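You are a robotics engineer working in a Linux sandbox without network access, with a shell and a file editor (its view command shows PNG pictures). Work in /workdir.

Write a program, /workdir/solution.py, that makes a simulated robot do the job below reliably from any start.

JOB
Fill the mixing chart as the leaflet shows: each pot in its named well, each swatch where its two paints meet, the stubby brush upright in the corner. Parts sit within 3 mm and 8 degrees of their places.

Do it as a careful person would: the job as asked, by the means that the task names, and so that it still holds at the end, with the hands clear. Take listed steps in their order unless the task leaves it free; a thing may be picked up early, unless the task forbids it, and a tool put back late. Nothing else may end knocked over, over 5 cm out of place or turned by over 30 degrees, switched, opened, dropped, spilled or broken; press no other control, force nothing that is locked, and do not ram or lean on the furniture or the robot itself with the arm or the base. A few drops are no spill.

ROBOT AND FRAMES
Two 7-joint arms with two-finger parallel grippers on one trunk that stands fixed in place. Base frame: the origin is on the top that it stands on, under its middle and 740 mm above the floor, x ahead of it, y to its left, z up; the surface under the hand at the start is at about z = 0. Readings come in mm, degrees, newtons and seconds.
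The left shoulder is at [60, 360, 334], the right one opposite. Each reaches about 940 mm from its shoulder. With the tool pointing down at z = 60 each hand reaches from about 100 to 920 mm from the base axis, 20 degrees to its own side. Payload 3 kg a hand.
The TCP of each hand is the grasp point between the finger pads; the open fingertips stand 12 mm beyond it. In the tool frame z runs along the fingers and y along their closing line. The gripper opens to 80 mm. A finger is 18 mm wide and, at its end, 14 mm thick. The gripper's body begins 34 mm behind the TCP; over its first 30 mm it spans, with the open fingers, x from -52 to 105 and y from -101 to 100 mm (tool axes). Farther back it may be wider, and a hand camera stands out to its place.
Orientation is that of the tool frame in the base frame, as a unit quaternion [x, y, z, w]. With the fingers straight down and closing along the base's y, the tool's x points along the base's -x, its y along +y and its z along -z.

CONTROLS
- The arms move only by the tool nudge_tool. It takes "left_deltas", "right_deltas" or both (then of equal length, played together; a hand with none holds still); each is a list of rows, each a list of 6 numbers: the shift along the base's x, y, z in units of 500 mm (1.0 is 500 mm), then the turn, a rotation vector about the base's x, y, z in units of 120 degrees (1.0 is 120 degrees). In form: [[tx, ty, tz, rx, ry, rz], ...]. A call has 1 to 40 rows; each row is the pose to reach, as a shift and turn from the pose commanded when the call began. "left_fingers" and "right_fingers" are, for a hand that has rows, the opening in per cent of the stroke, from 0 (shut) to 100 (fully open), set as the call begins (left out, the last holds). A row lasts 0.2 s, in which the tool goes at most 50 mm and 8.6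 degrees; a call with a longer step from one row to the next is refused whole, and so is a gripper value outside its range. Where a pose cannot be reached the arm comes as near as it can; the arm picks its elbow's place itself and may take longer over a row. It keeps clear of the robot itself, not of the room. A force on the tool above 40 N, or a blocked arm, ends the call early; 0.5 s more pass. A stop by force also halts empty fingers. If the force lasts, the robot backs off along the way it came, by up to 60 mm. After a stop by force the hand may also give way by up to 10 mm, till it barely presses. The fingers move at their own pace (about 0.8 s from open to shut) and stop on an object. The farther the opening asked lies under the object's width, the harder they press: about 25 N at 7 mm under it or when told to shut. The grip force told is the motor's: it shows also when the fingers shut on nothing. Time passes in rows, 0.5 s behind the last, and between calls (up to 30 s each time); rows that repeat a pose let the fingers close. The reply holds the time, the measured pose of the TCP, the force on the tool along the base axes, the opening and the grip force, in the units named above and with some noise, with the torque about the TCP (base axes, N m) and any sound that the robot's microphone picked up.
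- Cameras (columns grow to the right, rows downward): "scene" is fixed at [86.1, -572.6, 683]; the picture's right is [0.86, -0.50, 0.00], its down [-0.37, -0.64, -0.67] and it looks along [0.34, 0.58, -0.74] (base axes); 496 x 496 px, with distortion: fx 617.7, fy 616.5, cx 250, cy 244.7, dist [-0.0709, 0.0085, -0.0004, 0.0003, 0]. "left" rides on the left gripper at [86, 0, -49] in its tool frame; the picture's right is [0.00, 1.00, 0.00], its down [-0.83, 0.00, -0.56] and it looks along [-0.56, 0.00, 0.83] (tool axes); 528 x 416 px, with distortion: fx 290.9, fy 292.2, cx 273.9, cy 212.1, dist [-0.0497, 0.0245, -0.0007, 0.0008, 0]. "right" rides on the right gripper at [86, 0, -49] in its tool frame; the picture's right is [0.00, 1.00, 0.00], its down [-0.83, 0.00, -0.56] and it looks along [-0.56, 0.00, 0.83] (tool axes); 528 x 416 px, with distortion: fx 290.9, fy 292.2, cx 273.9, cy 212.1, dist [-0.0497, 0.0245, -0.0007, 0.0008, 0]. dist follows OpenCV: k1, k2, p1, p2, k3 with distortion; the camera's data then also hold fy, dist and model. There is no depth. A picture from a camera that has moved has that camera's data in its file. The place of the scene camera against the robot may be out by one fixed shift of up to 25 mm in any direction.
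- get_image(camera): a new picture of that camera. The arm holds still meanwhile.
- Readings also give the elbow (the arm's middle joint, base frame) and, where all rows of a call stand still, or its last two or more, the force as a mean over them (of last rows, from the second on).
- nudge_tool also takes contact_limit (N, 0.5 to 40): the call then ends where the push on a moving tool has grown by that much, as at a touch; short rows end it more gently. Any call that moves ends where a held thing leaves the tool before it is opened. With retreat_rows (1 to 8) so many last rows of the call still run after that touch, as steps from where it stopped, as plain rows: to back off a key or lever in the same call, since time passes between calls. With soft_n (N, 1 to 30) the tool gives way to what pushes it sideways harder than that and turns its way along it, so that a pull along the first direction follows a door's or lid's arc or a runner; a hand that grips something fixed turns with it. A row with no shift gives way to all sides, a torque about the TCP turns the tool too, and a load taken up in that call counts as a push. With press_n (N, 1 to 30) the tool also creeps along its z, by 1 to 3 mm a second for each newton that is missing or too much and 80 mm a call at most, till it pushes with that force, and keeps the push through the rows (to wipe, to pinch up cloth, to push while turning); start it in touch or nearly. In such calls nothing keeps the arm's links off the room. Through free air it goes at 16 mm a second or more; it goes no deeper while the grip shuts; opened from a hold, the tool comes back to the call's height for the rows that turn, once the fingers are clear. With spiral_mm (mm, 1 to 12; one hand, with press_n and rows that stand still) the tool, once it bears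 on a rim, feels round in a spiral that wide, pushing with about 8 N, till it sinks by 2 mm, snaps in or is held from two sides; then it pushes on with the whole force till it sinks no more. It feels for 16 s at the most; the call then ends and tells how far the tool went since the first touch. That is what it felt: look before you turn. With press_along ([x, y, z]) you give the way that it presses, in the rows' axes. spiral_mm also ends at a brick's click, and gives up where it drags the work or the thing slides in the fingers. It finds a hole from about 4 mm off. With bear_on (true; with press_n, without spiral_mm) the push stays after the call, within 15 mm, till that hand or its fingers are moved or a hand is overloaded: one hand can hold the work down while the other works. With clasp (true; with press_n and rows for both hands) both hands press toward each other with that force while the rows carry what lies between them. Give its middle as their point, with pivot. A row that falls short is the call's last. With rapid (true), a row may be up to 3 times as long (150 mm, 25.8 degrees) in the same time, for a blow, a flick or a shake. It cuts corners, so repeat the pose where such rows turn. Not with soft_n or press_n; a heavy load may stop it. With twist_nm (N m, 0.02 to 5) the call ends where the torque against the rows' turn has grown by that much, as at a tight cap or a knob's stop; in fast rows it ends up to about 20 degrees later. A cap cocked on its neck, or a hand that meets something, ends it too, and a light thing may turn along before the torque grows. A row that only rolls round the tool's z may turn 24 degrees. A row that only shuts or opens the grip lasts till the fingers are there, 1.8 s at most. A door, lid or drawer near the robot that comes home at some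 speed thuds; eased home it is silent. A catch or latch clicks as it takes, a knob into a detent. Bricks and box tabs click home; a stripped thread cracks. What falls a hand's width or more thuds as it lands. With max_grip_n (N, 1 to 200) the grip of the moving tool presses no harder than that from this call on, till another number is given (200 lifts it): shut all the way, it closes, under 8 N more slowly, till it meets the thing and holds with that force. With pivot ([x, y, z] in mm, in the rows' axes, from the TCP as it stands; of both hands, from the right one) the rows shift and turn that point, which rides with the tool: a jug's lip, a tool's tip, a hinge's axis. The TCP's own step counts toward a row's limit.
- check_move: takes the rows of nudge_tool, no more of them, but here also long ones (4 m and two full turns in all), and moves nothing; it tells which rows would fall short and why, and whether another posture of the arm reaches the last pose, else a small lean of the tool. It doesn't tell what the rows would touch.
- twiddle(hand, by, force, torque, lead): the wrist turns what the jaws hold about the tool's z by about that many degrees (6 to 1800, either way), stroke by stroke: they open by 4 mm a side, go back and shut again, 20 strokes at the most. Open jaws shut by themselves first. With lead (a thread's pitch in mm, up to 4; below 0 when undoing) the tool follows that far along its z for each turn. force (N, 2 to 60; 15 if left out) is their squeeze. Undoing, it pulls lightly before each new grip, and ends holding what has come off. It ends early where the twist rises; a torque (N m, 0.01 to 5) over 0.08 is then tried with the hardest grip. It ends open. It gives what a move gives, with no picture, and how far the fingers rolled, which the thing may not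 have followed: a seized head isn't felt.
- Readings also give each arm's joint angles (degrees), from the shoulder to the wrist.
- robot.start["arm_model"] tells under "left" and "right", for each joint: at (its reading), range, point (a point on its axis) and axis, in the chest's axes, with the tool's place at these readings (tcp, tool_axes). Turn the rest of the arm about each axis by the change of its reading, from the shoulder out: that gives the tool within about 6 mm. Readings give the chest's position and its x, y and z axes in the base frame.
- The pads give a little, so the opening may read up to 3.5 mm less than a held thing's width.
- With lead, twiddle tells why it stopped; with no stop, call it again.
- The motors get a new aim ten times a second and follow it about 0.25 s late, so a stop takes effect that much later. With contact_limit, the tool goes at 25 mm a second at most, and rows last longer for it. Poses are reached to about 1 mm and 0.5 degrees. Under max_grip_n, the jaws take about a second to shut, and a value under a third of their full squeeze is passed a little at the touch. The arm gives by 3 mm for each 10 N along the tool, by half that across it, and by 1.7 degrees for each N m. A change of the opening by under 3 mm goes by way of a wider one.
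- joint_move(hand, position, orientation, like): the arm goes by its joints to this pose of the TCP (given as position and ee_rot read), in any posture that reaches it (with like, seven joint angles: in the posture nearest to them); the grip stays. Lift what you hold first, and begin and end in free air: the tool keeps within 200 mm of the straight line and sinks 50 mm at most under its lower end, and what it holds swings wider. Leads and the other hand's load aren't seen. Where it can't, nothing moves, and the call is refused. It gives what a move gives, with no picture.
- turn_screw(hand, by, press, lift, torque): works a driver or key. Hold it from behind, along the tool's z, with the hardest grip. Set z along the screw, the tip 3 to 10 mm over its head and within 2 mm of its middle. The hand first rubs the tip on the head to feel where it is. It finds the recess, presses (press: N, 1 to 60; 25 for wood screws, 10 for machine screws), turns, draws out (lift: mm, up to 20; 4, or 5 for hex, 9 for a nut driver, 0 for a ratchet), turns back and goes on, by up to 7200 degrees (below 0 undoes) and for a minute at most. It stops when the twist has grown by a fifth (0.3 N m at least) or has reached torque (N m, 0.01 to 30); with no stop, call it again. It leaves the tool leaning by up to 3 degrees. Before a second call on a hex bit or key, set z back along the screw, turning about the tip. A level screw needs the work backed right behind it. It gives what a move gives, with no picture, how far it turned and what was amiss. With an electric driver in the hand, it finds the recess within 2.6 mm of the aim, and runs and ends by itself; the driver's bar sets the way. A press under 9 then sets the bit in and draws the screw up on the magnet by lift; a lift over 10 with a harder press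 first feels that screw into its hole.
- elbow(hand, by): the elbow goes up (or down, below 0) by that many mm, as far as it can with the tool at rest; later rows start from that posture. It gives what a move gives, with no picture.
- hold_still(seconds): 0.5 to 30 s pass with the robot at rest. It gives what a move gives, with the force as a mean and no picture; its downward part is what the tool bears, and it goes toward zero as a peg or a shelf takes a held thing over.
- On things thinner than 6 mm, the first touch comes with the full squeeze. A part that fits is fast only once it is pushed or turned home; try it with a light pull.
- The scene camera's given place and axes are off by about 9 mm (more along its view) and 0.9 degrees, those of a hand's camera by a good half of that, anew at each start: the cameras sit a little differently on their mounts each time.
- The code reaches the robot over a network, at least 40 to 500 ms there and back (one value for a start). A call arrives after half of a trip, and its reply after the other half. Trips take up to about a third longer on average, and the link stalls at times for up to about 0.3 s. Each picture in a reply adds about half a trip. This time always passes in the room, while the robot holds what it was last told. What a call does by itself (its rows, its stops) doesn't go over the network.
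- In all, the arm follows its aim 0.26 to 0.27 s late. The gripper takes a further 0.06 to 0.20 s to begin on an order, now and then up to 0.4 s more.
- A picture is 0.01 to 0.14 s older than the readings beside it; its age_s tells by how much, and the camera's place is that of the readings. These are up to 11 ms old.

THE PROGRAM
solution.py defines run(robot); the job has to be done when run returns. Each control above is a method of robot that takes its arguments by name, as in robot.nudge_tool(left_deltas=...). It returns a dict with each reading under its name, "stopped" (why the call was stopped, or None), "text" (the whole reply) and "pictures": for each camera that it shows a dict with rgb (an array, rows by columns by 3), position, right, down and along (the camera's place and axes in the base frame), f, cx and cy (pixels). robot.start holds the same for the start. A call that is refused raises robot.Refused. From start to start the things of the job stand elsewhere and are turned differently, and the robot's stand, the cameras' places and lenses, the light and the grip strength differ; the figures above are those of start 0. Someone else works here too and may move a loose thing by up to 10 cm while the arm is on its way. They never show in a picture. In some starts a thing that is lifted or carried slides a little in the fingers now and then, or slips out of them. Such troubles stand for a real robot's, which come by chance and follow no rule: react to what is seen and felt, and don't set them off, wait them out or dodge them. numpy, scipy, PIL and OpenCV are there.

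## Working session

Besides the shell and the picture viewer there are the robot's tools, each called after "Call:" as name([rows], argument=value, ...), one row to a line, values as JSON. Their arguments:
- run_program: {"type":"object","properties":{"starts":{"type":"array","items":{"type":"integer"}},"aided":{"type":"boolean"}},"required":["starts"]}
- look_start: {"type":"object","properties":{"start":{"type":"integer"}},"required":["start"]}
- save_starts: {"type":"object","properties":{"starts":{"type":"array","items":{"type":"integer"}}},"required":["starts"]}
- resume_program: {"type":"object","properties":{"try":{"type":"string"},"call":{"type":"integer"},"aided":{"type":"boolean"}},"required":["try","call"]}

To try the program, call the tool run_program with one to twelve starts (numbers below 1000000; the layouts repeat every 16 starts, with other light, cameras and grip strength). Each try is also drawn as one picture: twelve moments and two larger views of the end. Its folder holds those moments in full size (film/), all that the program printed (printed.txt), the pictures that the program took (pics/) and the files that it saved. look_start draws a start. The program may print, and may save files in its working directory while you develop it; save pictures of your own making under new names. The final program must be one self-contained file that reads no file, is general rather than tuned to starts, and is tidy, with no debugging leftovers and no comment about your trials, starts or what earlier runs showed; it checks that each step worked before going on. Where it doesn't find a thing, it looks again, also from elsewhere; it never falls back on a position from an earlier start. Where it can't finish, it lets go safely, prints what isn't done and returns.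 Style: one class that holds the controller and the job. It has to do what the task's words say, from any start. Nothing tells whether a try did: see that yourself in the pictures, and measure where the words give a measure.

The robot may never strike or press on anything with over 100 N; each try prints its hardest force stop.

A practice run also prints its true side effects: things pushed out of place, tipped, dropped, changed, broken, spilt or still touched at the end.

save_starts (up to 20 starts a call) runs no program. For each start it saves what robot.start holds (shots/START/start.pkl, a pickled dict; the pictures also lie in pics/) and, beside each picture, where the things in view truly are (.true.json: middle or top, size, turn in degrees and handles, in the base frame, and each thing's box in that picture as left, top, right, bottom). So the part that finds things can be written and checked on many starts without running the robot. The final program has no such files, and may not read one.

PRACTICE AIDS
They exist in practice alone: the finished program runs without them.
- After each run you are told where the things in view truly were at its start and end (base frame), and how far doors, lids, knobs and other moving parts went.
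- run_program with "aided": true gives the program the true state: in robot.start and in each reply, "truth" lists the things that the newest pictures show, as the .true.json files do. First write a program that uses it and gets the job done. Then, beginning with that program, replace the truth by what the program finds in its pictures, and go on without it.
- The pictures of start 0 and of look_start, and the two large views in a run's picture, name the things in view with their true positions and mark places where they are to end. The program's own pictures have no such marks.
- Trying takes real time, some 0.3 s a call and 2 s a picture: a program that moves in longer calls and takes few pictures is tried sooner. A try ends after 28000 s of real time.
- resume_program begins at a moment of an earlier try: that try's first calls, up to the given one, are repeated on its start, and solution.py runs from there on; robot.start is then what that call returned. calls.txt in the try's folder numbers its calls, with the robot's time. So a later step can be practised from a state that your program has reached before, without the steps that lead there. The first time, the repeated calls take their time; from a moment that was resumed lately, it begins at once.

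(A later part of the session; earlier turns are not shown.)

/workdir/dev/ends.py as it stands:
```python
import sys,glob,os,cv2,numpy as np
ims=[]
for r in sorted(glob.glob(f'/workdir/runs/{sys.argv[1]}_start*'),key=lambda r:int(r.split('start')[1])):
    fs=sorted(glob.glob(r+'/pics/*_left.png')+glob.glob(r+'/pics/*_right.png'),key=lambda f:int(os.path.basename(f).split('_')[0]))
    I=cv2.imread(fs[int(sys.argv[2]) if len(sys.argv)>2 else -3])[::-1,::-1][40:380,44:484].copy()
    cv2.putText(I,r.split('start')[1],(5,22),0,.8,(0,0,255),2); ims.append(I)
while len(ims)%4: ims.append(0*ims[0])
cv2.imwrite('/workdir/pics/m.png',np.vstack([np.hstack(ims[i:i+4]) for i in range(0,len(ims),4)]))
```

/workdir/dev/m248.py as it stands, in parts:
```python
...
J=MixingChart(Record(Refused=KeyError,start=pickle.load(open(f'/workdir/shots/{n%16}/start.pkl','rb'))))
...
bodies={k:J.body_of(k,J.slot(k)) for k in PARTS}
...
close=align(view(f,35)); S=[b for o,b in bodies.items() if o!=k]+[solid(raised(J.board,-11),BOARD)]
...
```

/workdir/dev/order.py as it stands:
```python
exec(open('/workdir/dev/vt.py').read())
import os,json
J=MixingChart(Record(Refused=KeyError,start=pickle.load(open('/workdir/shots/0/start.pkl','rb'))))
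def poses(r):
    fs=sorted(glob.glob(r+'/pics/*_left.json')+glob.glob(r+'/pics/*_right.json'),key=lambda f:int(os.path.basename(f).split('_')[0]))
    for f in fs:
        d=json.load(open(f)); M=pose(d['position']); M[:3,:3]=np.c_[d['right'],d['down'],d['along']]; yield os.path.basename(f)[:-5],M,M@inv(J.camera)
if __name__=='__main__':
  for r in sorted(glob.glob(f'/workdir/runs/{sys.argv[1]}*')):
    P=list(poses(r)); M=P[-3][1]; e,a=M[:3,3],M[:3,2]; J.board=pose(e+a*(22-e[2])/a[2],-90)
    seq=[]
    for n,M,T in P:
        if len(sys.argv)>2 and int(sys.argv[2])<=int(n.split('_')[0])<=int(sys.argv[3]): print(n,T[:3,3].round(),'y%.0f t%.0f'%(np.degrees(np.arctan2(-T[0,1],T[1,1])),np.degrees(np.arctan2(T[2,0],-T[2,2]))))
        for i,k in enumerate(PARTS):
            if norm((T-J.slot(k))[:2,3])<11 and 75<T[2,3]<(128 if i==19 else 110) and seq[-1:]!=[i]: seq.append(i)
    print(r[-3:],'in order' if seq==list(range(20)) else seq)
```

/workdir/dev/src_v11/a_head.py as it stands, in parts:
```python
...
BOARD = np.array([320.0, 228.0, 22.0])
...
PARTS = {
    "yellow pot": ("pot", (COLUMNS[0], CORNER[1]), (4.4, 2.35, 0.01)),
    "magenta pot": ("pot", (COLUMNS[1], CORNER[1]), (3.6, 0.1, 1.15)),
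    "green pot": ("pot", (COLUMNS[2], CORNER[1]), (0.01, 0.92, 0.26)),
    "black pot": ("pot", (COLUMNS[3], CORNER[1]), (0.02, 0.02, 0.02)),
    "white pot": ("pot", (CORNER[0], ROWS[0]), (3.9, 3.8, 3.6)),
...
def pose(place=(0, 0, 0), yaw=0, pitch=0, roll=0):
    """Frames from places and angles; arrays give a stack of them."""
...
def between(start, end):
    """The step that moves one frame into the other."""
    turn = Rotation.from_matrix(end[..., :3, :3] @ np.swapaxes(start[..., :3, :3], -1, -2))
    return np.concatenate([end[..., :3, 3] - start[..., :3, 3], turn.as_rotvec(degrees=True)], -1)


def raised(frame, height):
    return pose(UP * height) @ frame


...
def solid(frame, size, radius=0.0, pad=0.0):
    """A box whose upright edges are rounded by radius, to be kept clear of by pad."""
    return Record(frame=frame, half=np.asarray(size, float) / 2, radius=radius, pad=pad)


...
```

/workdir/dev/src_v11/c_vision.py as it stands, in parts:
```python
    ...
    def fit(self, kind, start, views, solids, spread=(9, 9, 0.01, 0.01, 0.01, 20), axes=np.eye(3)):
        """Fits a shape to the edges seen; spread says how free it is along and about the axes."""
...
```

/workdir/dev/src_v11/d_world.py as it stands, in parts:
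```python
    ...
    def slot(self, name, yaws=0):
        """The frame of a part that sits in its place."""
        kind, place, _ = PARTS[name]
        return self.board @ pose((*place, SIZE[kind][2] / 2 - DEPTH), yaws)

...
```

View /workdir/pics/m2.png

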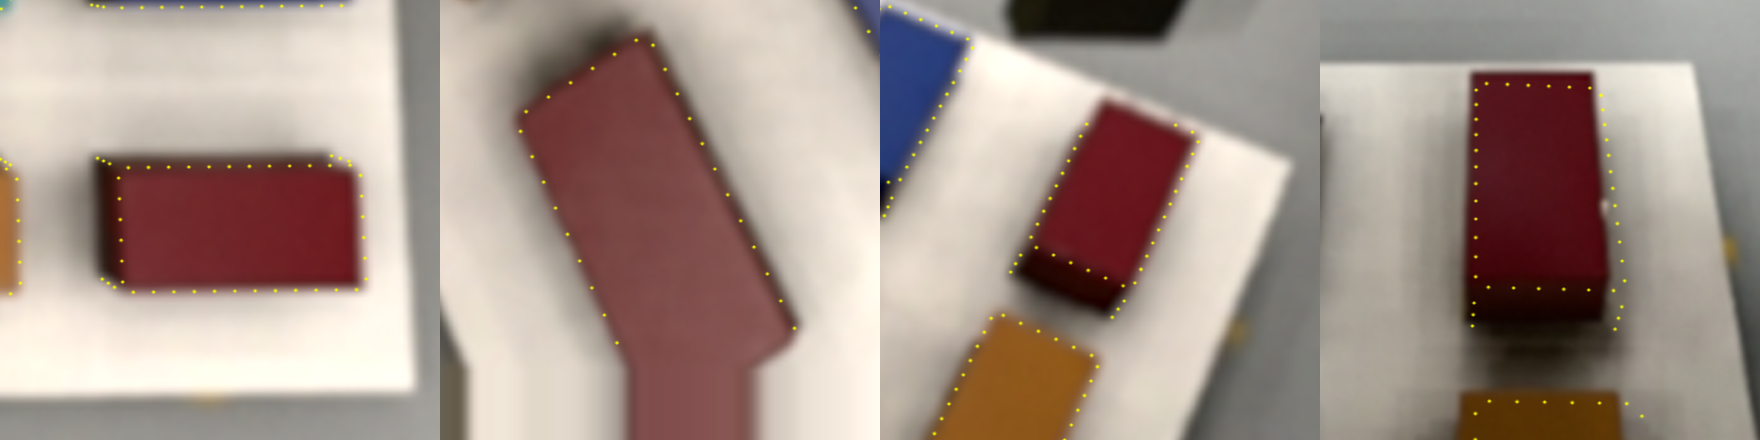

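```bash
cd /workdir && wc -l runs/036_start248/calls.txt; head -3 runs/036_start248/calls.txt | cut -c1-300; tail -50 runs/036_start248/calls.txt | cut -c1-260 | head -24; ls runs/036_start248
```

```text
599 runs/036_start248/calls.txt
1 2.7 s nudge_tool
2 4.6 s joint_move
3 6.9 s joint_move
550 897.3 s joint_move
551 899.5 s joint_move
552 901.0 s nudge_tool
553 902.1 s hold_still
554 902.1 s get_image
555 903.1 s nudge_tool
556 905.7 s nudge_tool
557 907.3 s nudge_tool
558 908.2 s nudge_tool
559 909.9 s joint_move
560 911.0 s hold_still
561 911.0 s get_image
562 913.6 s nudge_tool
563 915.5 s nudge_tool
564 917.1 s nudge_tool
565 918.3 s nudge_tool
566 919.4 s hold_still
567 919.4 s get_image
568 922.4 s joint_move
569 923.6 s nudge_tool
570 924.7 s hold_still
571 924.8 s get_image
572 925.6 s nudge_tool
573 928.2 s nudge_tool
calls.txt
film
film.png
pics
printed.txt
solution.py
```

```bash
cd /workdir && cat >> dev/m248.py <<'E'
print('close view, top-face corners in pixels; nominal vs 3 mm higher')
for o in (k,list(PARTS)[int(sys.argv[2])-4]):
    S=[b for p,b in bodies.items() if p!=o]+[solid(raised(J.board,-11),BOARD)]
    F,s=J.fit(PARTS[o][0],J.slot(o),[close],S,(9,9,.01,.01,.01,20))
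    print(o,'apparent offset at seated height',between(pose(),inv(J.slot(o))@F),round(s,2))
top=raised(J.slot(k),9)[:3,3]; ray=top-close.frame[:3,3]
print('3 mm of height would look like',(3*norm(ray[:2])/abs(ray[2])).round(1),'mm of shift')
E
python3 dev/m248.py 036_start248 18 | tail -4
```

```text
close view, top-face corners in pixels; nominal vs 3 mm higher
maroon swatch apparent offset at seated height [ 2.39  1.45  0.   -0.   -0.   -0.82] 0.79
navy swatch apparent offset at seated height [ 1.13 -0.49 -0.    0.    0.    1.02] 0.71
3 mm of height would look like 2.9 mm of shift
```

Call:
run_program(starts=[251,252,253,254,265,263])

```text
start 251: the program ran to its end; ended at 1015 s after 669 calls; force stops 1, the hardest at 40 N; side effects: none; picture: runs/037_start251/film.png
truly, at the start (base frame, mm): yellow sample pot middle [395.0, 444.0, 17.0], turned 179.0 degrees; magenta sample pot middle [259.0, 485.0, 17.0], turned -126.0 degrees; green sample pot middle [503.0, 115.0, 17.0], turned -19.0 degrees; black sample pot middle [175.0, 434.0, 17.0], turned -88.0 degrees; white sample pot middle [432.0, 517.0, 17.0], turned -104.0 degrees; blue sample pot middle [423.0, 659.0, 17.0], turned -139.0 degrees; red sample pot middle [553.0, 446.0, 17.0], turned 21.0 degrees; cream swatch middle [379.0, -25.0, 10.0], turned 172.0 degrees; pale pink swatch middle [287.0, -67.0, 10.0], turned 165.0 degrees; mint swatch middle [470.0, -93.0, 10.0], turned -7.0 degrees; grey swatch middle [170.0, 172.0, 10.0], turned -59.0 degrees; leaf green swatch middle [505.0, -304.0, 10.0], turned 114.0 degrees; violet swatch middle [404.0, -111.0, 10.0], turned 68.0 degrees; teal swatch middle [192.0, -146.0, 10.0], turned -100.0 degrees; navy swatch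 middle [287.0, -153.0, 10.0], turned 17.0 degrees; orange swatch middle [325.0, -265.0, 10.0], turned -166.0 degrees
truly, at the end (base frame, mm): yellow sample pot middle [420.0, 232.0, 31.0], turned -83.0 degrees; magenta sample pot middle [419.0, 169.0, 31.0], turned 174.0 degrees; green sample pot middle [419.0, 108.0, 31.0], turned -61.0 degrees; black sample pot middle [419.0, 45.0, 31.0], turned -104.0 degrees; white sample pot middle [369.0, 295.0, 31.0], turned -135.0 degrees; blue sample pot middle [319.0, 295.0, 31.0], turned -139.0 degrees; red sample pot middle [269.0, 296.0, 31.0], turned -68.0 degrees; cream swatch middle [368.0, 232.0, 24.0], turned -90.0 degrees; pale pink swatch middle [368.0, 170.0, 24.0], turned -90.0 degrees; mint swatch middle [367.0, 108.0, 24.0], turned 90.0 degrees; grey swatch middle [367.0, 46.0, 24.0], turned -90.0 degrees; leaf green swatch middle [318.0, 232.0, 24.0], turned 89.0 degrees; violet swatch middle [318.0, 171.0, 24.0], turned 90.0 degrees; teal swatch middle [317.0, 109.0, 24.0], turned -91.0 degrees; navy swatch middle [317.0, 46.0, 24.0], turned 90.0 degrees; orange swatch middle [269.0, 232.0, 24.0], turned 90.0 degrees
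Trouble: the yellow pot slipped out of the fingers.
Trouble: the left arm was stopped on its way.
Trouble: the green pot slipped out of the fingers.
Trouble: the cream swatch slipped out of the fingers.
Trouble: the fingers got no hold of the pale pink swatch.
The chart is complete.

start 252: the program ran to its end; ended at 1273 s after 674 calls; force stops 0; side effects: none; picture: runs/037_start252/film.png
truly, at the start (base frame, mm): yellow sample pot middle [93.0, 185.0, 17.0], turned 49.0 degrees; magenta sample pot middle [658.0, 288.0, 17.0], turned 54.0 degrees; green sample pot middle [504.0, 419.0, 17.0], turned -124.0 degrees; black sample pot middle [463.0, 310.0, 17.0], turned 159.0 degrees; white sample pot middle [389.0, 278.0, 17.0], turned 68.0 degrees; blue sample pot middle [308.0, 270.0, 17.0], turned -29.0 degrees; red sample pot middle [175.0, 149.0, 17.0], turned -64.0 degrees; cream swatch middle [103.0, -16.0, 10.0], turned 50.0 degrees; pale pink swatch middle [267.0, -176.0, 10.0], turned -164.0 degrees; mint swatch middle [141.0, -73.0, 10.0], turned -176.0 degrees; grey swatch middle [348.0, -238.0, 10.0], turned 155.0 degrees; leaf green swatch middle [338.0, -171.0, 10.0], turned 16.0 degrees; violet swatch middle [189.0, 37.0, 10.0], turned 144.0 degrees; teal swatch middle [432.0, -138.0, 10.0], turned -139.0 degrees; navy swatch middle [405.0, -337.0, 10.0], turned 82.0 degrees; orange swatch middle [220.0, -258.0, 10.0], turned -23.0 degrees
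truly, at the end (base frame, mm): yellow sample pot middle [422.0, 131.0, 31.0], turned 79.0 degrees; magenta sample pot middle [422.0, 70.0, 31.0], turned -151.0 degrees; green sample pot middle [421.0, 8.0, 31.0], turned 176.0 degrees; black sample pot middle [422.0, -54.0, 31.0], turned 114.0 degrees; white sample pot middle [369.0, 195.0, 31.0], turned 69.0 degrees; blue sample pot middle [320.0, 195.0, 31.0], turned -57.0 degrees; red sample pot middle [269.0, 195.0, 31.0], turned -79.0 degrees; cream swatch middle [369.0, 132.0, 24.0], turned 90.0 degrees; pale pink swatch middle [369.0, 70.0, 24.0], turned -90.0 degrees; mint swatch middle [369.0, 8.0, 24.0], turned -90.0 degrees; grey swatch middle [369.0, -54.0, 24.0], turned 90.0 degrees; leaf green swatch middle [319.0, 132.0, 24.0], turned 90.0 degrees; violet swatch middle [319.0, 70.0, 24.0], turned 90.0 degrees; teal swatch middle [320.0, 8.0, 24.0], turned -90.0 degrees; navy swatch middle [319.0, -54.0, 24.0], turned 90.0 degrees; orange swatch middle [270.0, 131.0, 24.0], turned 90.0 degrees
Trouble: the right arm refuses the way.
Trouble: the right arm refuses the way.
Trouble: the magenta pot slipped out of the fingers.
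Trouble: not where it was: blue pot.
Trouble: the blue pot slipped out of the fingers.
Trouble: no clear way for the arm.
The chart is complete.

start 253: the program ran to its end; ended at 890 s after 529 calls; force stops 0; side effects: none; picture: runs/037_start253/film.png
truly, at the start (base frame, mm): yellow sample pot middle [256.0, 349.0, 17.0], turned -169.0 degrees; magenta sample pot middle [405.0, 267.0, 17.0], turned 124.0 degrees; green sample pot middle [243.0, 193.0, 17.0], turned -175.0 degrees; black sample pot middle [159.0, 67.0, 17.0], turned -106.0 degrees; white sample pot middle [170.0, -16.0, 17.0], turned 7.0 degrees; blue sample pot middle [487.0, 200.0, 17.0], turned 75.0 degrees; red sample pot middle [329.0, 243.0, 17.0], turned -36.0 degrees; cream swatch middle [408.0, -309.0, 10.0], turned -49.0 degrees; pale pink swatch middle [396.0, -442.0, 10.0], turned 177.0 degrees; mint swatch middle [463.0, -312.0, 10.0], turned -78.0 degrees; grey swatch middle [225.0, -292.0, 10.0], turned -118.0 degrees; leaf green swatch middle [322.0, -260.0, 10.0], turned -29.0 degrees; violet swatch middle [370.0, -378.0, 10.0], turned 107.0 degrees; teal swatch middle [420.0, -237.0, 10.0], turned -130.0 degrees; navy swatch middle [512.0, -517.0, 10.0], turned 151.0 degrees; orange swatch middle [304.0, -433.0, 10.0], turned -166.0 degrees
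truly, at the end (base frame, mm): yellow sample pot middle [421.0, 32.0, 31.0], turned -124.0 degrees; magenta sample pot middle [421.0, -30.0, 31.0], turned 94.0 degrees; green sample pot middle [421.0, -91.0, 31.0], turned 154.0 degrees; black sample pot middle [421.0, -153.0, 31.0], turned -165.0 degrees; white sample pot middle [369.0, 95.0, 31.0], turned -8.0 degrees; blue sample pot middle [319.0, 95.0, 31.0], turned 75.0 degrees; red sample pot middle [268.0, 95.0, 31.0], turned -36.0 degrees; cream swatch middle [369.0, 32.0, 24.0], turned 90.0 degrees; pale pink swatch middle [369.0, -30.0, 24.0], turned -90.0 degrees; mint swatch middle [369.0, -92.0, 24.0], turned -90.0 degrees; grey swatch middle [369.0, -154.0, 24.0], turned 90.0 degrees; leaf green swatch middle [319.0, 32.0, 24.0], turned -90.0 degrees; violet swatch middle [319.0, -30.0, 24.0], turned 89.0 degrees; teal swatch middle [319.0, -92.0, 24.0], turned -90.0 degrees; navy swatch middle [319.0, -154.0, 24.0], turned -90.0 degrees; orange swatch middle [269.0, 32.0, 24.0], turned -90.0 degrees
Trouble: no clear way for the arm.
The chart is complete.

start 254: the program ran to its end; ended at 1385 s after 711 calls; force stops 0; side effects: none; picture: runs/037_start254/film.png
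truly, at the start (base frame, mm): yellow sample pot middle [274.0, 487.0, 17.0], turned -109.0 degrees; magenta sample pot middle [428.0, 400.0, 17.0], turned 47.0 degrees; green sample pot middle [211.0, 401.0, 17.0], turned -31.0 degrees; black sample pot middle [388.0, 511.0, 17.0], turned 54.0 degrees; white sample pot middle [458.0, 508.0, 17.0], turned -62.0 degrees; blue sample pot middle [313.0, 433.0, 17.0], turned 3.0 degrees; red sample pot middle [258.0, 544.0, 17.0], turned 67.0 degrees; cream swatch middle [257.0, -109.0, 10.0], turned 33.0 degrees; pale pink swatch middle [414.0, -110.0, 10.0], turned 159.0 degrees; mint swatch middle [323.0, -135.0, 10.0], turned -14.0 degrees; grey swatch middle [304.0, -57.0, 10.0], turned -6.0 degrees; leaf green swatch middle [428.0, -185.0, 10.0], turned 39.0 degrees; violet swatch middle [391.0, -260.0, 10.0], turned 137.0 degrees; teal swatch middle [482.0, -30.0, 10.0], turned 78.0 degrees; navy swatch middle [606.0, -130.0, 10.0], turned 95.0 degrees; orange swatch middle [159.0, -19.0, 10.0], turned 78.0 degrees
truly, at the end (base frame, mm): yellow sample pot middle [420.0, 231.0, 31.0], turned -169.0 degrees; magenta sample pot middle [421.0, 170.0, 31.0], turned 18.0 degrees; green sample pot middle [422.0, 108.0, 31.0], turned -76.0 degrees; black sample pot middle [422.0, 46.0, 31.0], turned -8.0 degrees; white sample pot middle [369.0, 295.0, 31.0], turned -93.0 degrees; blue sample pot middle [319.0, 295.0, 31.0], turned 177.0 degrees; red sample pot middle [269.0, 295.0, 31.0], turned 7.0 degrees; cream swatch middle [369.0, 232.0, 24.0], turned 90.0 degrees; pale pink swatch middle [370.0, 170.0, 24.0], turned -90.0 degrees; mint swatch middle [370.0, 108.0, 24.0], turned 90.0 degrees; grey swatch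 middle [370.0, 46.0, 24.0], turned -90.0 degrees; leaf green swatch middle [320.0, 231.0, 24.0], turned 90.0 degrees; violet swatch middle [320.0, 169.0, 24.0], turned -90.0 degrees; teal swatch middle [320.0, 108.0, 24.0], turned 90.0 degrees; navy swatch middle [320.0, 46.0, 24.0], turned 90.0 degrees; orange swatch middle [269.0, 232.0, 24.0], turned 90.0 degrees
Trouble: the blue pot slipped out of the fingers.
Trouble: the fingers got no hold of the blue pot.
Trouble: the crimson swatch slipped out of the fingers.
Trouble: the fingers got no hold of the crimson swatch.
Trouble: the brush slipped out of the fingers.
The chart is complete.

start 265: the program ran to its end; ended at 1298 s after 686 calls; force stops 0; side effects: none; picture: runs/037_start265/film.png
truly, at the start (base frame, mm): yellow sample pot middle [111.0, 239.0, 17.0], turned 110.0 degrees; magenta sample pot middle [184.0, 324.0, 17.0], turned -120.0 degrees; green sample pot middle [516.0, 225.0, 17.0], turned -17.0 degrees; black sample pot middle [317.0, 561.0, 17.0], turned -66.0 degrees; white sample pot middle [439.0, 414.0, 17.0], turned -174.0 degrees; blue sample pot middle [289.0, 425.0, 17.0], turned 116.0 degrees; cream swatch middle [204.0, -196.0, 10.0], turned 123.0 degrees; pale pink swatch middle [363.0, -48.0, 10.0], turned -132.0 degrees; mint swatch middle [503.0, -76.0, 10.0], turned -63.0 degrees; grey swatch middle [235.0, -301.0, 10.0], turned 78.0 degrees; leaf green swatch middle [300.0, -241.0, 10.0], turned -29.0 degrees; violet swatch middle [448.0, -331.0, 10.0], turned -176.0 degrees; teal swatch middle [393.0, -233.0, 10.0], turned -81.0 degrees; navy swatch middle [527.0, -186.0, 10.0], turned -109.0 degrees; orange swatch middle [462.0,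 -216.0, 10.0], turned -160.0 degrees; crimson swatch middle [310.0, -114.0, 10.0], turned 105.0 degrees
truly, at the end (base frame, mm): yellow sample pot middle [421.0, 232.0, 31.0], turned -18.0 degrees; magenta sample pot middle [422.0, 170.0, 31.0], turned -120.0 degrees; green sample pot middle [421.0, 107.0, 31.0], turned -32.0 degrees; black sample pot middle [421.0, 45.0, 31.0], turned -141.0 degrees; white sample pot middle [370.0, 295.0, 31.0], turned -143.0 degrees; blue sample pot middle [319.0, 296.0, 31.0], turned 86.0 degrees; red sample pot middle [269.0, 295.0, 31.0], turned -31.0 degrees; cream swatch middle [369.0, 232.0, 24.0], turned -90.0 degrees; pale pink swatch middle [369.0, 170.0, 24.0], turned -90.0 degrees; mint swatch middle [369.0, 108.0, 24.0], turned -90.0 degrees; grey swatch middle [369.0, 46.0, 24.0], turned -90.0 degrees; leaf green swatch middle [319.0, 232.0, 24.0], turned -90.0 degrees; violet swatch middle [319.0, 170.0, 24.0], turned -90.0 degrees; teal swatch middle [319.0, 108.0, 24.0], turned -90.0 degrees; navy swatch middle [319.0, 46.0, 24.0], turned -90.0 degrees; orange swatch middle [269.0, 232.0, 24.0], turned -90.0 degrees
Trouble: the yellow pot slipped out of the fingers.
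Trouble: the right arm refuses the way.
Trouble: the right arm refuses the way.
Trouble: no clear way for the arm.
Trouble: the left arm was stopped on its way.
The chart is complete.

start 263: the program ran to its end; ended at 898 s after 513 calls; force stops 0; side effects: none; picture: runs/037_start263/film.png
truly, at the start (base frame, mm): yellow sample pot middle [502.0, 225.0, 17.0], turned 48.0 degrees; magenta sample pot middle [393.0, 384.0, 17.0], turned -68.0 degrees; green sample pot middle [377.0, 475.0, 17.0], turned 4.0 degrees; black sample pot middle [286.0, 434.0, 17.0], turned 96.0 degrees; white sample pot middle [483.0, 541.0, 17.0], turned 3.0 degrees; blue sample pot middle [282.0, 545.0, 17.0], turned -67.0 degrees; red sample pot middle [425.0, 554.0, 17.0], turned 156.0 degrees; cream swatch middle [431.0, -194.0, 10.0], turned -52.0 degrees; pale pink swatch middle [159.0, 238.0, 10.0], turned 131.0 degrees; mint swatch middle [223.0, -43.0, 10.0], turned -103.0 degrees; grey swatch middle [308.0, -105.0, 10.0], turned -112.0 degrees; leaf green swatch middle [617.0, -167.0, 10.0], turned 72.0 degrees; violet swatch middle [150.0, 67.0, 10.0], turned -106.0 degrees; teal swatch middle [504.0, -92.0, 10.0], turned -177.0 degrees; navy swatch middle [105.0, -144.0, 10.0], turned -179.0 degrees; orange swatch middle [311.0, -275.0, 10.0], turned -7.0 degrees
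truly, at the end (base frame, mm): yellow sample pot middle [421.0, 232.0, 31.0], turned 48.0 degrees; magenta sample pot middle [421.0, 169.0, 31.0], turned -96.0 degrees; green sample pot middle [422.0, 108.0, 31.0], turned -56.0 degrees; black sample pot middle [422.0, 45.0, 31.0], turned 36.0 degrees; white sample pot middle [369.0, 295.0, 31.0], turned -26.0 degrees; blue sample pot middle [319.0, 295.0, 31.0], turned -112.0 degrees; red sample pot middle [270.0, 295.0, 31.0], turned 96.0 degrees; cream swatch middle [369.0, 232.0, 24.0], turned -90.0 degrees; pale pink swatch middle [369.0, 170.0, 24.0], turned 90.0 degrees; mint swatch middle [369.0, 108.0, 24.0], turned -90.0 degrees; grey swatch middle [369.0, 46.0, 24.0], turned -90.0 degrees; leaf green swatch middle [319.0, 231.0, 24.0], turned 90.0 degrees; violet swatch middle [319.0, 170.0, 24.0], turned -90.0 degrees; teal swatch middle [319.0, 108.0, 24.0], turned -90.0 degrees; navy swatch middle [319.0, 46.0, 24.0], turned 90.0 degrees; orange swatch middle [269.0, 231.0, 24.0], turned -90.0 degrees
The chart is complete.
```

```bash
cd /workdir && python3 dev/order.py 037 && python3 dev/measure.py 037 && python3 dev/ends.py 037; sed -n 660,930p solution.py
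```

```text
251 in order
252 in order
253 in order
254 in order
263 in order
265 in order
251 mm [0.9 0.3 0.7 0.5] deg [2.7 1.3 1.  0.2] sup [0.67 0.72 0.71 0.72]
252 mm [0.8 0.3 1.6 0.8] deg [0.9 0.2 2.5 0.2] sup [0.77 0.69 0.65 0.74]
253 mm [0.9 1.5 1.5 0.7] deg [1.2 3.8 1.3 0.2] sup [0.68 0.54 0.7  0.71]
254 mm [1.2 0.9 1.6 0.5] deg [0.8 0.9 1.7 0.2] sup [0.72 0.76 0.7  0.71]
263 mm [1.  0.9 1.7 0.6] deg [1.6 1.9 1.9 0.4] sup [0.78 0.71 0.76 0.73]
265 mm [0.9 0.9 1.1 0.3] deg [1.2 0.6 1.1 0.3] sup [0.69 0.73 0.72 0.72]
        return frames[found[0], :3, 3] if len(found) else None

    # ---- Arms ----

    def call(self, control, **arguments):
        """Runs one control, keeps its readings and tells why it was stopped, if it was."""
        self.state.update(getattr(self.robot, control)(**arguments))
        if self.load:
            name, width = self.load.name, self.load.width
            self.frames[name] = self.tool(self.active) @ self.load.grip
            if self.state[self.active + "_width"] < 12:
                self.load, self.aim = None, self.tool(self.active)
                self.lose(name)
                self.set_fingers(width)
                raise RuntimeError(f"the {name} slipped out of the fingers")
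        return self.state["stopped"]

    def tool(self, hand):
        frame = pose(self.state[hand + "_position"])
        frame[:3, :3] = Rotation.from_quat(self.state[hand + "_ee_rot"]).as_matrix()
        return frame

    def joints(self, hand):
        return np.array(self.state[hand + "_joint angles"], float)

    def forward(self, hand, joints):
        """For rows of joint angles: the tool's frames, and each joint's axis and a point on it."""
        model, axes, pivots = self.models[hand], [], []
        frames = pose(np.tile(self.state["chest position"], (len(joints), 1)))
        for axis, point, angle in zip(unit(model["axis"]), model["point"], np.radians(joints - model["at"]).T):
            axes.append(frames[:, :3, :3] @ axis)
            pivots.append(frames[:, :3, :3] @ point + frames[:, :3, 3])
            cross, angle = np.cross(np.eye(3), axis), angle[:, None, None]
            frames[:, :3, :3] = frames[:, :3, :3] @ (np.eye(3) + np.sin(angle) * cross
                                                     + (1 - np.cos(angle)) * (cross @ cross))
            frames[:, :3, 3] = pivots[-1] - frames[:, :3, :3] @ point
        tool = pose(model["tcp"])
        tool[:3, :3] = Rotation.from_matrix(model["tool_axes"].T).as_matrix()
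        return frames @ tool, np.stack(axes, 1), np.stack(pivots, 1)

    def inverse(self, hand, goals, seeds, rounds=30):
        """Joint angles that reach the goals, close to the seeds and off the limits, and which goals they do reach."""
        low, high = self.models[hand]["range"].T
        joints, scale = seeds.copy(), np.repeat([1 / 300, np.pi / 180], 3)
        for left in range(rounds, -1, -1):
            frames, axes, pivots = self.forward(hand, joints)
            errors = between(frames, goals) * scale
            if not left:
                return joints, norm(errors, axis=1) < 0.005
            rates = np.dstack([np.cross(axes, frames[:, None, :3, 3] - pivots) / 300, axes])
            ease = 0.15 * (seeds - joints) * [0, 0, 1, 0, 0.5, 0, 0]
            ease = np.radians(ease + 0.5 * (np.clip(joints, low + 20, high - 20) - joints)) * (left > 6)
            errors -= (ease[:, None] @ rates)[:, 0]
            spread = rates.transpose(0, 2, 1) @ rates + 1e-3 * np.eye(6)
            step = np.degrees((rates @ np.linalg.solve(spread, errors[..., None]))[..., 0] + ease)
            joints = np.clip(joints + step / np.maximum(1, abs(step).max(1, keepdims=True) / 25), low + 4, high - 4)

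    def seeds(self, hand, goals, swing=0):
        """Elbow-up postures that face the goals, with the elbow swung aside and the hand turned their way."""
        model, joints = self.models[hand], np.tile([0.0, 0, swing, 0, 0, 60, -45], (len(goals), 1))
        wrists = goals[:, :3, 3] - 207 * goals[:, :3, 2] - model["point"][0]
        joints[:, 0] = bearing(wrists.T) * np.sign(model["axis"][0, 2]) - swing
        joints[:, 1], joints[:, 3] = 10, 130
        frames, axes, _ = self.forward(hand, joints)
        twist = np.degrees(np.arctan2((np.cross(frames[:, :3, 1], goals[:, :3, 1]) * axes[:, 6]).sum(1),
                                      (frames[:, :3, 1] * goals[:, :3, 1]).sum(1)))
        joints[:, 6] += twist
        return joints

    def arm_spheres(self, hand, joints):
        """Middles and radii of balls that enclose the arm between shoulder and hand."""
        _, axes, pivots = self.forward(hand, joints)
        shoulder, upper, elbow, wrist = (pivots[:, i] for i in (1, 2, 3, 4))
        forearm = axes[:, 4] * np.sign(((elbow - wrist) * axes[:, 4]).sum(1, keepdims=True))
        balls = [(0.4 * shoulder + 0.6 * upper, 65), (0.1 * shoulder + 0.9 * upper, 70), (pivots[:, 6], 52)]
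        balls += [(wrist + forearm * length, 62) for length in (0, 80, 160, 240, 320)]
        for side in (-1, 1):
            balls += [(elbow + side * 50 * axes[:, 3], 65), (wrist + side * 70 * axes[:, 5], 55),
                      (wrist + side * 65 * axes[:, 5] + 90 * forearm, 45)]
        return np.stack([middle for middle, _ in balls], 1), np.array([radius for _, radius in balls])

    def hand_spheres(self, width, load=None):
        """Middles, in the tool's frame, and radii of balls on the hand, its camera and wherever its load may hang."""
        groups = [(grid((-7, 7), (-1, 1), z) * (1, width / 2 + out, 1), 2)
                  for z, out in ((10, 2), (10, 12), (-6, 2), (-6, 12.5), (-18, 19), (-28, 24))]
        groups += [(grid(span(18, 12), span(96, 16), -39), 5), (grid(0, span(78, 26), (-62, -98, -132)), 25),
                   (grid((-47, -33), span(11, 11), span(18, 9) - 66), 5), (grid((40, 65), 0, -92), 12),
                   (grid(95, 0, -70), 23), (grid(0, 0, (-150, -195)), 46)]
        if load:
            kind = PARTS[load.name][0]
            hull = self.shapes[kind][0][::3]
            hull = apply(load.grip, hull - np.sign(hull) * 1.5)
            groups += [(hull + UP * sag, 0.5) for sag in ((0,) if load.sure else (0, 18))]
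        return np.vstack([points for points, _ in groups]), np.concatenate([[r] * len(p) for p, r in groups])

    def other_arm(self, hand):
        """The other arm as solids, where it stands or, if it is out, where it will be parked."""
        other, = set(HANDS) - {hand}
        joints = self.home(other)[1] if other == self.active else self.joints(other)
        middles, radii = self.arm_spheres(other, joints[None])
        wrist = solid(self.forward(other, joints[None])[0][0] @ pose((30, 0, -90)), (170, 205, 205), pad=10)
        return [wrist] + [solid(pose(p), [2 * r] * 3, r, pad=5) for p, r in zip(middles[0], radii)]

    def hand_room(self, frames, spheres, solids):
        return (self.distance(apply(frames, spheres[0]), solids) - spheres[1]).min(-1)

    def arm_room(self, hand, joints):
        """The arm's distance from the room and the other arm, or the hand's from the zones around the arms' feet."""
        middles, radii = self.arm_spheres(hand, joints)
        zones = [solid(pose(model["point"][0] * (1, 1, 0)), (2 * radius, 2 * radius, 2 * top), radius)
                 for side, model in self.models.items() for radius, top in ((109, 147), (100, 400 * (side != hand)))]
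        guards = np.array([(0, -80, -60), (0, 0, -60), (0, 80, -60), (86, 0, -49)]), np.array([50, 50, 50, 3])
        return np.minimum((self.distance(middles, self.fixtures() + self.other_arm(hand)) - radii).min(-1),
                          self.hand_room(self.forward(hand, joints)[0], guards, zones))

    def postures(self, hand, goals, spheres, solids, lift=0.0):
        """For each goal of the tool: a cost (inf if it can't be had) and the joint angles lift above it."""
        costs, postures = np.full(len(goals), np.inf), np.zeros((len(goals), 7))
        low, high = self.models[hand]["range"].T
        solids = solids + self.other_arm(hand)
        room = np.min([self.hand_room(raised(goals, h), spheres, solids) for h in {0, lift / 2, lift}], 0)
        for swing in (0, -45, 45):
            todo = np.flatnonzero((room > 0) & (costs > 40))
            if len(todo):
                lower, good = self.inverse(hand, goals[todo], self.seeds(hand, goals[todo], swing))
                upper, also = self.inverse(hand, raised(goals[todo], lift), lower, 6 if lift else 0)
                gap = np.minimum(self.arm_room(hand, lower), self.arm_room(hand, upper))
                strain = np.maximum(16 - np.minimum(lower - low, high - lower), 0).sum(1)
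                cost = 3 * strain + 0.1 * abs(lower[:, 1:6] - (0, 0, 120, 0, 60)).sum(1)
                cost += np.interp(gap, (0, 3, 6, 20), (400, 300, 14, 0))
                for where in (frame for side, frame in self.shunned if side == hand):
                    apart = norm(between(raised(goals[todo], lift), where).reshape(-1, 2, 3), axis=-1)
                    cost += (apart[:, 0] < 30) * (30 + 200 * (apart[:, 1] < 14))
                better = good & also & (gap > 0) & (cost < costs[todo])
                costs[todo[better]], postures[todo[better]] = cost[better], upper[better]
        return costs, postures

    def home(self, hand):
        """Where an arm waits, high over its own side: the tool's frame and the joint angles."""
        goal = pose([(340, 370 * HANDS[hand], 470)]) @ DOWN
        return goal[0], self.inverse(hand, goal, self.seeds(hand, goal))[0][0]

    def route(self, hand, goal, joints, barred):
        """Postures that lead to the goal by moves straight in the joints: low, direct, clear and not barred."""
        start, here = self.joints(hand), self.tool(hand)
        spheres = self.hand_spheres(self.state[hand + "_width"], self.load)
        solids = self.solids(self.load and self.load.name) + self.other_arm(hand)

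        def room(path):
            return np.minimum(self.hand_room(self.forward(hand, path)[0], spheres, solids), self.arm_room(hand, path))

        def clear(i, j):
            shares = np.linspace(0, 1, int(abs(nodes[j] - nodes[i]).max() / 1.5) + 3)[:, None]
            path = nodes[i] + shares * (nodes[j] - nodes[i])
            gaps, out = room(path), np.minimum(abs(path - start).max(1), abs(path - joints).max(1))
            return (gaps > np.minimum(least + 0.5 * out, 10)).all()

        nodes, least = np.array([start, joints]), min(room(np.array([start, joints])).min(), 0) - 1
        if not barred and clear(0, 1):
            return nodes[1:]
        shares, lifts, outs = grid((0, 0.5, 1), (0, 45, 120, 260), (0, 1)).T
        vias = np.array([moved(here, share * between(here, goal)) for share in shares])
        vias[:, :3, 3] += np.outer(lifts, UP) + np.outer(outs, (1, 1, 0)) * 0.4 * ((340, 0, 0) - vias[:, :3, 3])
        vias, good = self.inverse(hand, vias, start + shares[:, None] * (joints - start))
        vias = np.vstack([vias[good], self.home(hand)[1]])
        nodes = np.vstack([nodes, vias[room(vias) > 10]])
        heights = self.forward(hand, nodes)[0][:, 2, 3]
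        lengths = norm((nodes[:, None] - nodes) * (1, 1, 1, 1, 0.6, 0.6, 0.3), axis=-1) + 10
        lengths += 0.1 * np.maximum(heights[:, None], heights)
        for one, other in barred:
            lengths[np.ix_(abs(nodes - one).max(1) < 18, abs(nodes - other).max(1) < 18)] = 0
        checked = set()
        while True:
            before, chain = dijkstra(lengths, indices=0, return_predecessors=True)[1], [1]
            if before[1] < 0:
                raise RuntimeError("no clear way for the arm")
            while chain[0]:
                chain.insert(0, before[chain[0]])
            for pair in zip(chain, chain[1:]):
                if pair not in checked and not clear(*pair):
                    lengths[pair] = 0
                    break
                checked.add(pair)
            else:
                return nodes[chain[1:]]

    def note_aim(self, goal, stopped):
        """Keeps track of the pose last commanded, from which the next rows count: the joints stick a little."""
        miss = between(goal, self.tool(self.active))
        gains = np.where(abs(miss) > 1.8, 1, 0.25)
        gains[2] = 1 if stopped else gains[2]
        self.aim = moved(goal, miss * gains)

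    def swing(self, hand, goal, like):
        """One move straight in the joints."""
        stopped = self.call("joint_move", hand=hand, position=goal[:3, 3].tolist(), like=like.tolist(),
                            orientation=Rotation.from_matrix(goal[:3, :3]).as_quat().tolist())
        self.note_aim(goal, stopped)
        if stopped:
            raise RuntimeError(f"the {hand} arm was stopped on its way")

    def follow(self, hand, goal, joints):
        """Goes to the goal by a clear route, and by another one where the robot refuses a leg."""
        barred = []
        for _ in range(4):
            try:
                for target in self.route(hand, goal, joints, barred):
                    start = self.joints(hand)
                    for like in np.linspace(start, target, int((abs(target - start) / STRIDE).max()) + 2)[1:]:
                        self.swing(hand, goal if (like == joints).all() else self.forward(hand, like[None])[0][0], like)
                return
            except self.robot.Refused:
                barred.append((self.joints(hand), target))
        raise RuntimeError(f"the {hand} arm refuses the way")

    def travel(self, hand, goal, joints):
        """Takes the arm through free air to the goal, which is shunned if that fails; the other arm parks first."""
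        if self.active not in (None, hand):
            self.park(self.active)
        self.active, load = hand, self.load
        try:
            self.follow(hand, goal, joints)
        except RuntimeError:
            if self.load is load:
                self.shunned.append((hand, goal))
            raise

    def park(self, hand):
        self.travel(hand, *self.home(hand))
        self.active = None

    def nudge(self, rows, **options):
        return self.call("nudge_tool", **{self.active + "_deltas": np.asarray(rows, float).tolist()}, **options)

    def slide(self, goal, pace=25.0, **limits):
        """A short straight move of the tool, by pace mm a row; tells why it was stopped, if it was."""
        step = between(self.aim, goal)
        count = min(int(max(norm(step[:3]) / pace, norm(step[3:]) / 6)) + 1, 40)
        stopped = self.nudge(np.outer(np.arange(1, count + 1) / count, step / np.repeat([500, 120], 3)), **limits)
        self.note_aim(goal, stopped)
        return stopped

    def set_fingers(self, width):
        self.nudge(np.zeros((3, 6)), **{self.active + "_fingers": min(100.0, 100 * width / STROKE)})

    def look(self):
        self.call("hold_still", seconds=0.5)
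        return self.develop(self.active, self.robot.get_image(camera=self.active)["pictures"][self.active])

    def look_at(self, point, distance, yaw=0.0, slant=0.0, hand=None):
        """A list with one view of the point from about that far, slanting toward the bearing yaw, or an empty one."""
        hand = hand or ("left" if point[1] > 150 else "right")
        turns, slants, extras = grid(span(90, 30), span(30, 15), (0, 70, 140)).T
        cameras = pose(point, yaw + turns, -(slant + slants)) @ pose((0, 0, 0), 90, 0, 180)
        goals = cameras @ pose(np.outer(-distance - extras, UP)) @ inv(self.camera)
        order = np.argsort(abs(turns) / 30 + abs(slants) / 12 + extras / 50)
        for batch in np.split(order, [1, 12]):
            costs, postures = self.postures(hand, goals[batch], self.hand_spheres(STROKE + 30), self.solids())
            for i in np.flatnonzero(costs < 70)[:2]:
                try:
                    self.travel(hand, goals[batch[i]], postures[i])
                except RuntimeError:
                    continue
                if self.state[hand + "_width"] < STROKE - 5:
                    self.set_fingers(STROKE)
                return [self.look()]
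        return []

    # ---- Getting to know the table ----

    def find_board(self):
```

View /workdir/pics/m.png

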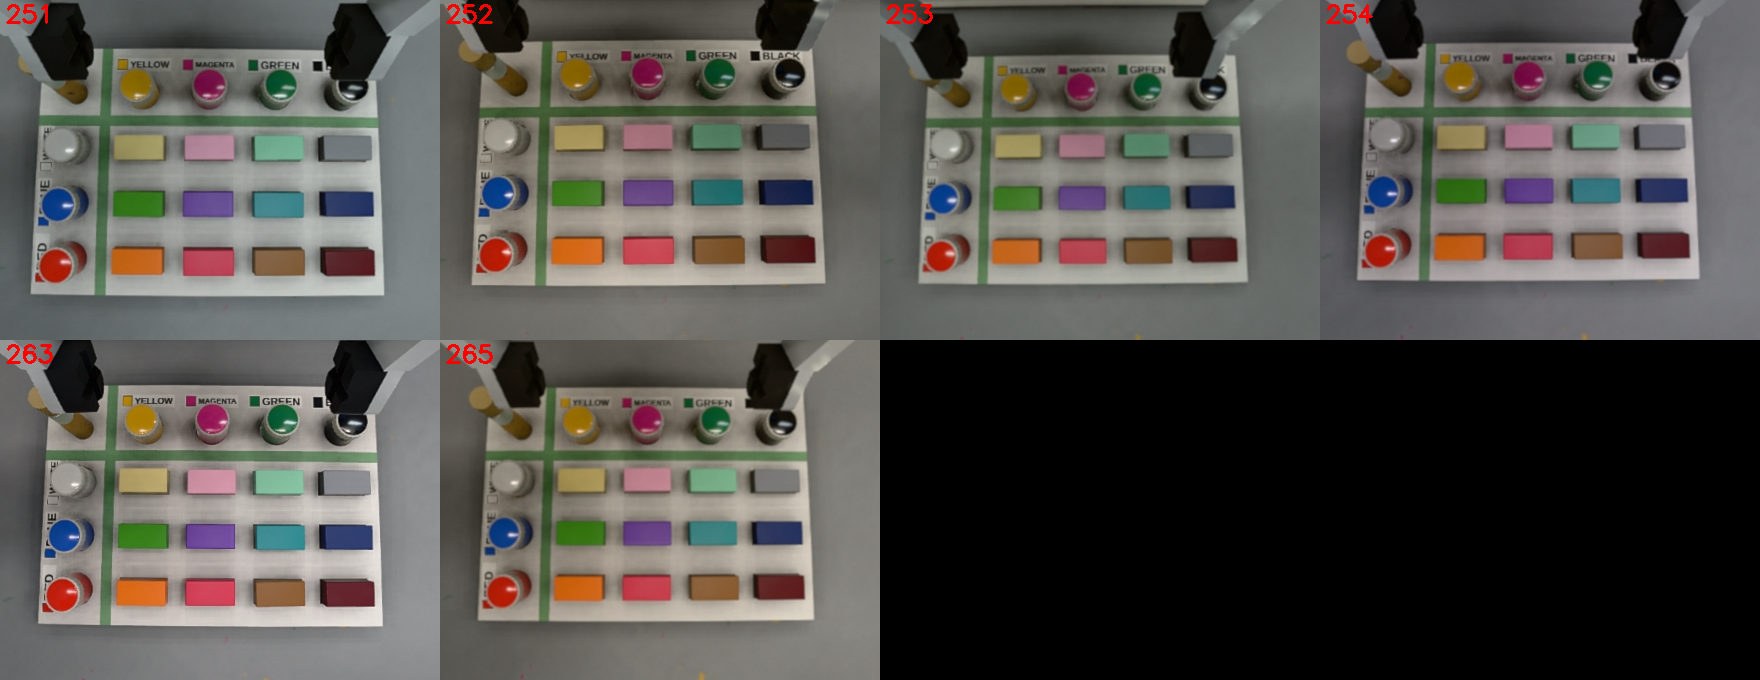

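```bash
cd /workdir && python3 dev/order.py 037_start251 30 230; grep -v -E "^[0-9]+ [0-9.]+ s (nudge_tool|joint_move|hold_still|get_image)$" runs/037_start251/calls.txt | head; awk '{printf "%s:%s:%s ", $1,$2,substr($4,1,1)}' runs/037_start251/calls.txt | cut -c1-2600; echo; python3 dev/order.py 037_start265 30 260
```

```text
031_left [344. 191. 168.] y-70 t9
035_left [317. 151. 154.] y30 t-1
040_left [423. 172. 128.] y0 t49
047_right [393. 172. 233.] y-0 t34
052_right [343. 192. 168.] y-70 t9
057_right [344. 152. 168.] y70 t9
060_right [310. 172. 154.] y-0 t-1
064_right [423. 172. 128.] y0 t49
068_right [ 524. -241.  253.] y-0 t29
071_right [ 264. -242.  247.] y-0 t39
076_right [524.  27. 254.] y-0 t29
080_right [264.  28. 246.] y-0 t39
086_left [525. 296. 253.] y0 t29
089_left [265. 296. 246.] y0 t39
093_left [524. 565. 253.] y-0 t29
096_left [265. 565. 246.] y0 t39
102_left [397. 444.  76.] y60 t-0
114_left [426. 446. 144.] y-0 t29
117_left [384. 419. 144.] y65 t6
122_left [384. 472. 144.] y-65 t6
132_left [431. 426.  67.] y150 t-28
141_left [579. 599.  74.] y-61 t40
148_left [579. 600.  73.] y-61 t40
152_left [581. 593.  76.] y-16 t-0
160_left [423. 233.  91.] y-60 t0
169_left [422. 232.  91.] y-60 t-0
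175_left [264. 484.  77.] y30 t28
184_left [424. 170.  88.] y-30 t28
190_left [422. 170.  90.] y-30 t28
194_left [505. 116.  76.] y-15 t-0
202_left [423. 108.  92.] y-15 t-0
211_left [579. 597.  78.] y45 t0
217_left [580. 596.  77.] y45 t0
222_left [579. 598.  77.] y45 t-0
251 in order
1:2.6:n 2:4.3:j 3:6.4:j 4:7.5:h 5:7.5:g 6:21.8:j 7:22.8:h 8:22.9:g 9:26.0:j 10:27.0:h 11:27.1:g 12:29.1:j 13:32.2:j 14:33.3:h 15:33.3:g 16:36.4:j 17:37.4:h 18:37.4:g 19:40.0:j 20:41.1:h 21:41.1:g 22:43.4:j 23:45.6:j 24:46.6:h 25:46.6:g 26:50.1:j 27:51.1:h 28:51.2:g 29:52.7:j 30:54.2:j 31:55.2:h 32:55.3:g 33:57.4:j 34:59.2:j 35:61.1:j 36:63.2:j 37:64.3:h 38:64.3:g 39:66.0:j 40:67.6:j 41:68.6:h 42:68.7:g 43:70.9:j 44:73.0:j 45:74.0:h 46:74.1:g 47:76.6:j 48:77.7:h 49:77.7:g 50:80.0:j 51:81.0:h 52:81.1:g 53:95.9:j 54:97.0:h 55:97.0:g 56:99.1:j 57:100.1:h 58:100.2:g 59:102.0:j 60:103.7:j 61:104.8:h 62:104.8:g 63:106.9:j 64:108.0:h 65:108.0:g 66:110.4:j 67:112.2:j 68:113.8:j 69:114.9:h 70:114.9:g 71:117.0:j 72:118.0:h 73:118.1:g 74:120.5:j 75:121.5:h 76:121.6:g 77:123.8:j 78:124.8:h 79:124.8:g 80:135.4:j 81:137.0:j 82:138.6:n 83:139.6:h 84:139.7:g 85:140.7:n 86:143.3:n 87:144.9:n 88:146.0:n 89:147.4:n 90:148.2:n 91:150.2:j 92:151.8:n 93:152.8:h 94:152.9:g 95:155.0:j 96:156.1:h 97:156.1:g 98:158.4:j 99:160.6:j 100:161.6:h 101:161.7:g 102:171.3:j 103:172.4:j 104:178.8:j 105:181.7:j 106:184.5:j 107:186.1:n 108:187.1:h 109:187.2:g 110:188.3:n 111:190.8:n 112:192.4:n 113:193.6:n 114:196.8:j 115:199.2:j 116:200.3:h 117:200.3:g 118:203.0:n 119:204.6:n 120:205.9:n 121:207.1:n 122:208.1:h 123:208.2:g 124:211.2:j 125:212.5:n 126:213.6:h 127:213.6:g 128:214.6:n 129:217.1:n 130:218.7:n 131:219.7:n 132:221.8:j 133:222.9:h 134:222.9:g 135:225.6:n 136:226.8:n 137:227.6:n 138:229.6:n 139:231.1:n 140:232.3:n 141:233.3:h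 142:233.4:g 143:237.4:j 144:239.2:j 145:240.6:n 146:241.6:h 147:241.7:g 148:242.6:n 149:245.1:n 150:246.5:n 151:247.7:n 152:249.5:j 153:251.0:j 154:252.0:h 155:252.1:g 156:254.6:n 157:256.5:n 158:257.9:n 159:258.8:n 160:259.9:h 161:259.9:g 162:262.6:j 163:263.9:n 164:265.0:h 165:265.0:g 166:266.0:n 167:268.5:n 168:270.1:n 169:271.1:n 170:272.3:j 171:273.4:h 172:273.4:g 173:275.9:n 174:277.5:n 175:278.4:n 176:281.9:j 177:283.6:j 178:284.5:j 179:285.5:h 180:285.6:g 181:289.0:n 182:290.4:n 183:291.8:n 184:292.9:n 185:293.9:h 186:294.0:g 187:296.0:j 188:297.4:n 189:298.4:h 190:298.5:g 191:299.4:n 192:301.9:n 193:303.5:n 194:304.4:n 195:306.2:j 196:308.4:j 197:309.9:n 198:311.8:j 199:313.5:n 200:314.6:h 201:314.6:g 202:316.9:j 203:317.9:h 204:318.0:g 205:320.2:j 206:322.4:j 207:323.4:h 208:323.4:g 209:326.9:j 210:328.4:n 211:329.5:h 212:329.5:g 213:330.6:n 214:333.1:n 215:334.7:n 216:335.9:n 217:338.0:j 218:339.0:h 219:339.1:g 220:341.7:n 221:343.4:n 222:344.3:n 223:346.1:n 224:347.5:n 225:348.5:n 226:349.5:h 227:349.6:g 228:353.5:j 229:355.7:j 230:357.0:n 231:358.1

031_left [347. 186. 167.] y-70 t9
035_left [315. 166. 153.] y-0 t-1
039_left [426. 166. 127.] y-0 t49
046_right [395. 165. 233.] y-0 t34
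051_right [347. 186. 168.] y-70 t9
056_right [347. 146. 168.] y70 t9
060_right [314. 166. 154.] y0 t-1
064_right [426. 166. 127.] y0 t49
068_right [ 524. -240.  254.] y0 t29
071_right [ 264. -241.  246.] y0 t39
076_right [524.  27. 253.] y-0 t29
080_right [264.  27. 246.] y0 t39
086_left [524. 295. 253.] y0 t29
089_left [264. 296. 245.] y0 t39
093_left [524. 564. 253.] y0 t29
096_left [264. 564. 245.] y0 t39
102_left [111. 241.  76.] y-60 t54
114_left [168. 208. 130.] y-30 t44
118_left [124.  86. 148.] y95 t-24
123_left [132. 195. 209.] y-65 t36
127_left [196. 240. 239.] y0 t44
131_left [123. 102. 212.] y95 t-9
136_left [133. 194. 249.] y-65 t36
142_right [ 483. -252.  253.] y30 t19
145_right [ 291. -188.  231.] y30 t49
148_right [483.  16. 253.] y30 t19
152_right [292.  80. 231.] y30 t49
157_left [483. 284. 252.] y30 t19
161_left [292. 348. 231.] y30 t49
164_left [483. 552. 252.] y30 t19
167_left [306. 564. 231.] y-0 t49
193_left [ 96. 151.  75.] y-17 t54
203_left [577. 598.  75.] y-76 t54
209_left [580. 602.  75.] y-76 t54
217_left [ 67. 212.  67.] y-70 t54
227_left [215. 628.  67.] y-10 t54
233_left [216. 628.  66.] y-10 t54
250_left [220. 629.  66.] y-10 t15
258_left [428. 628.  66.] y50 t15
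265 in order
```

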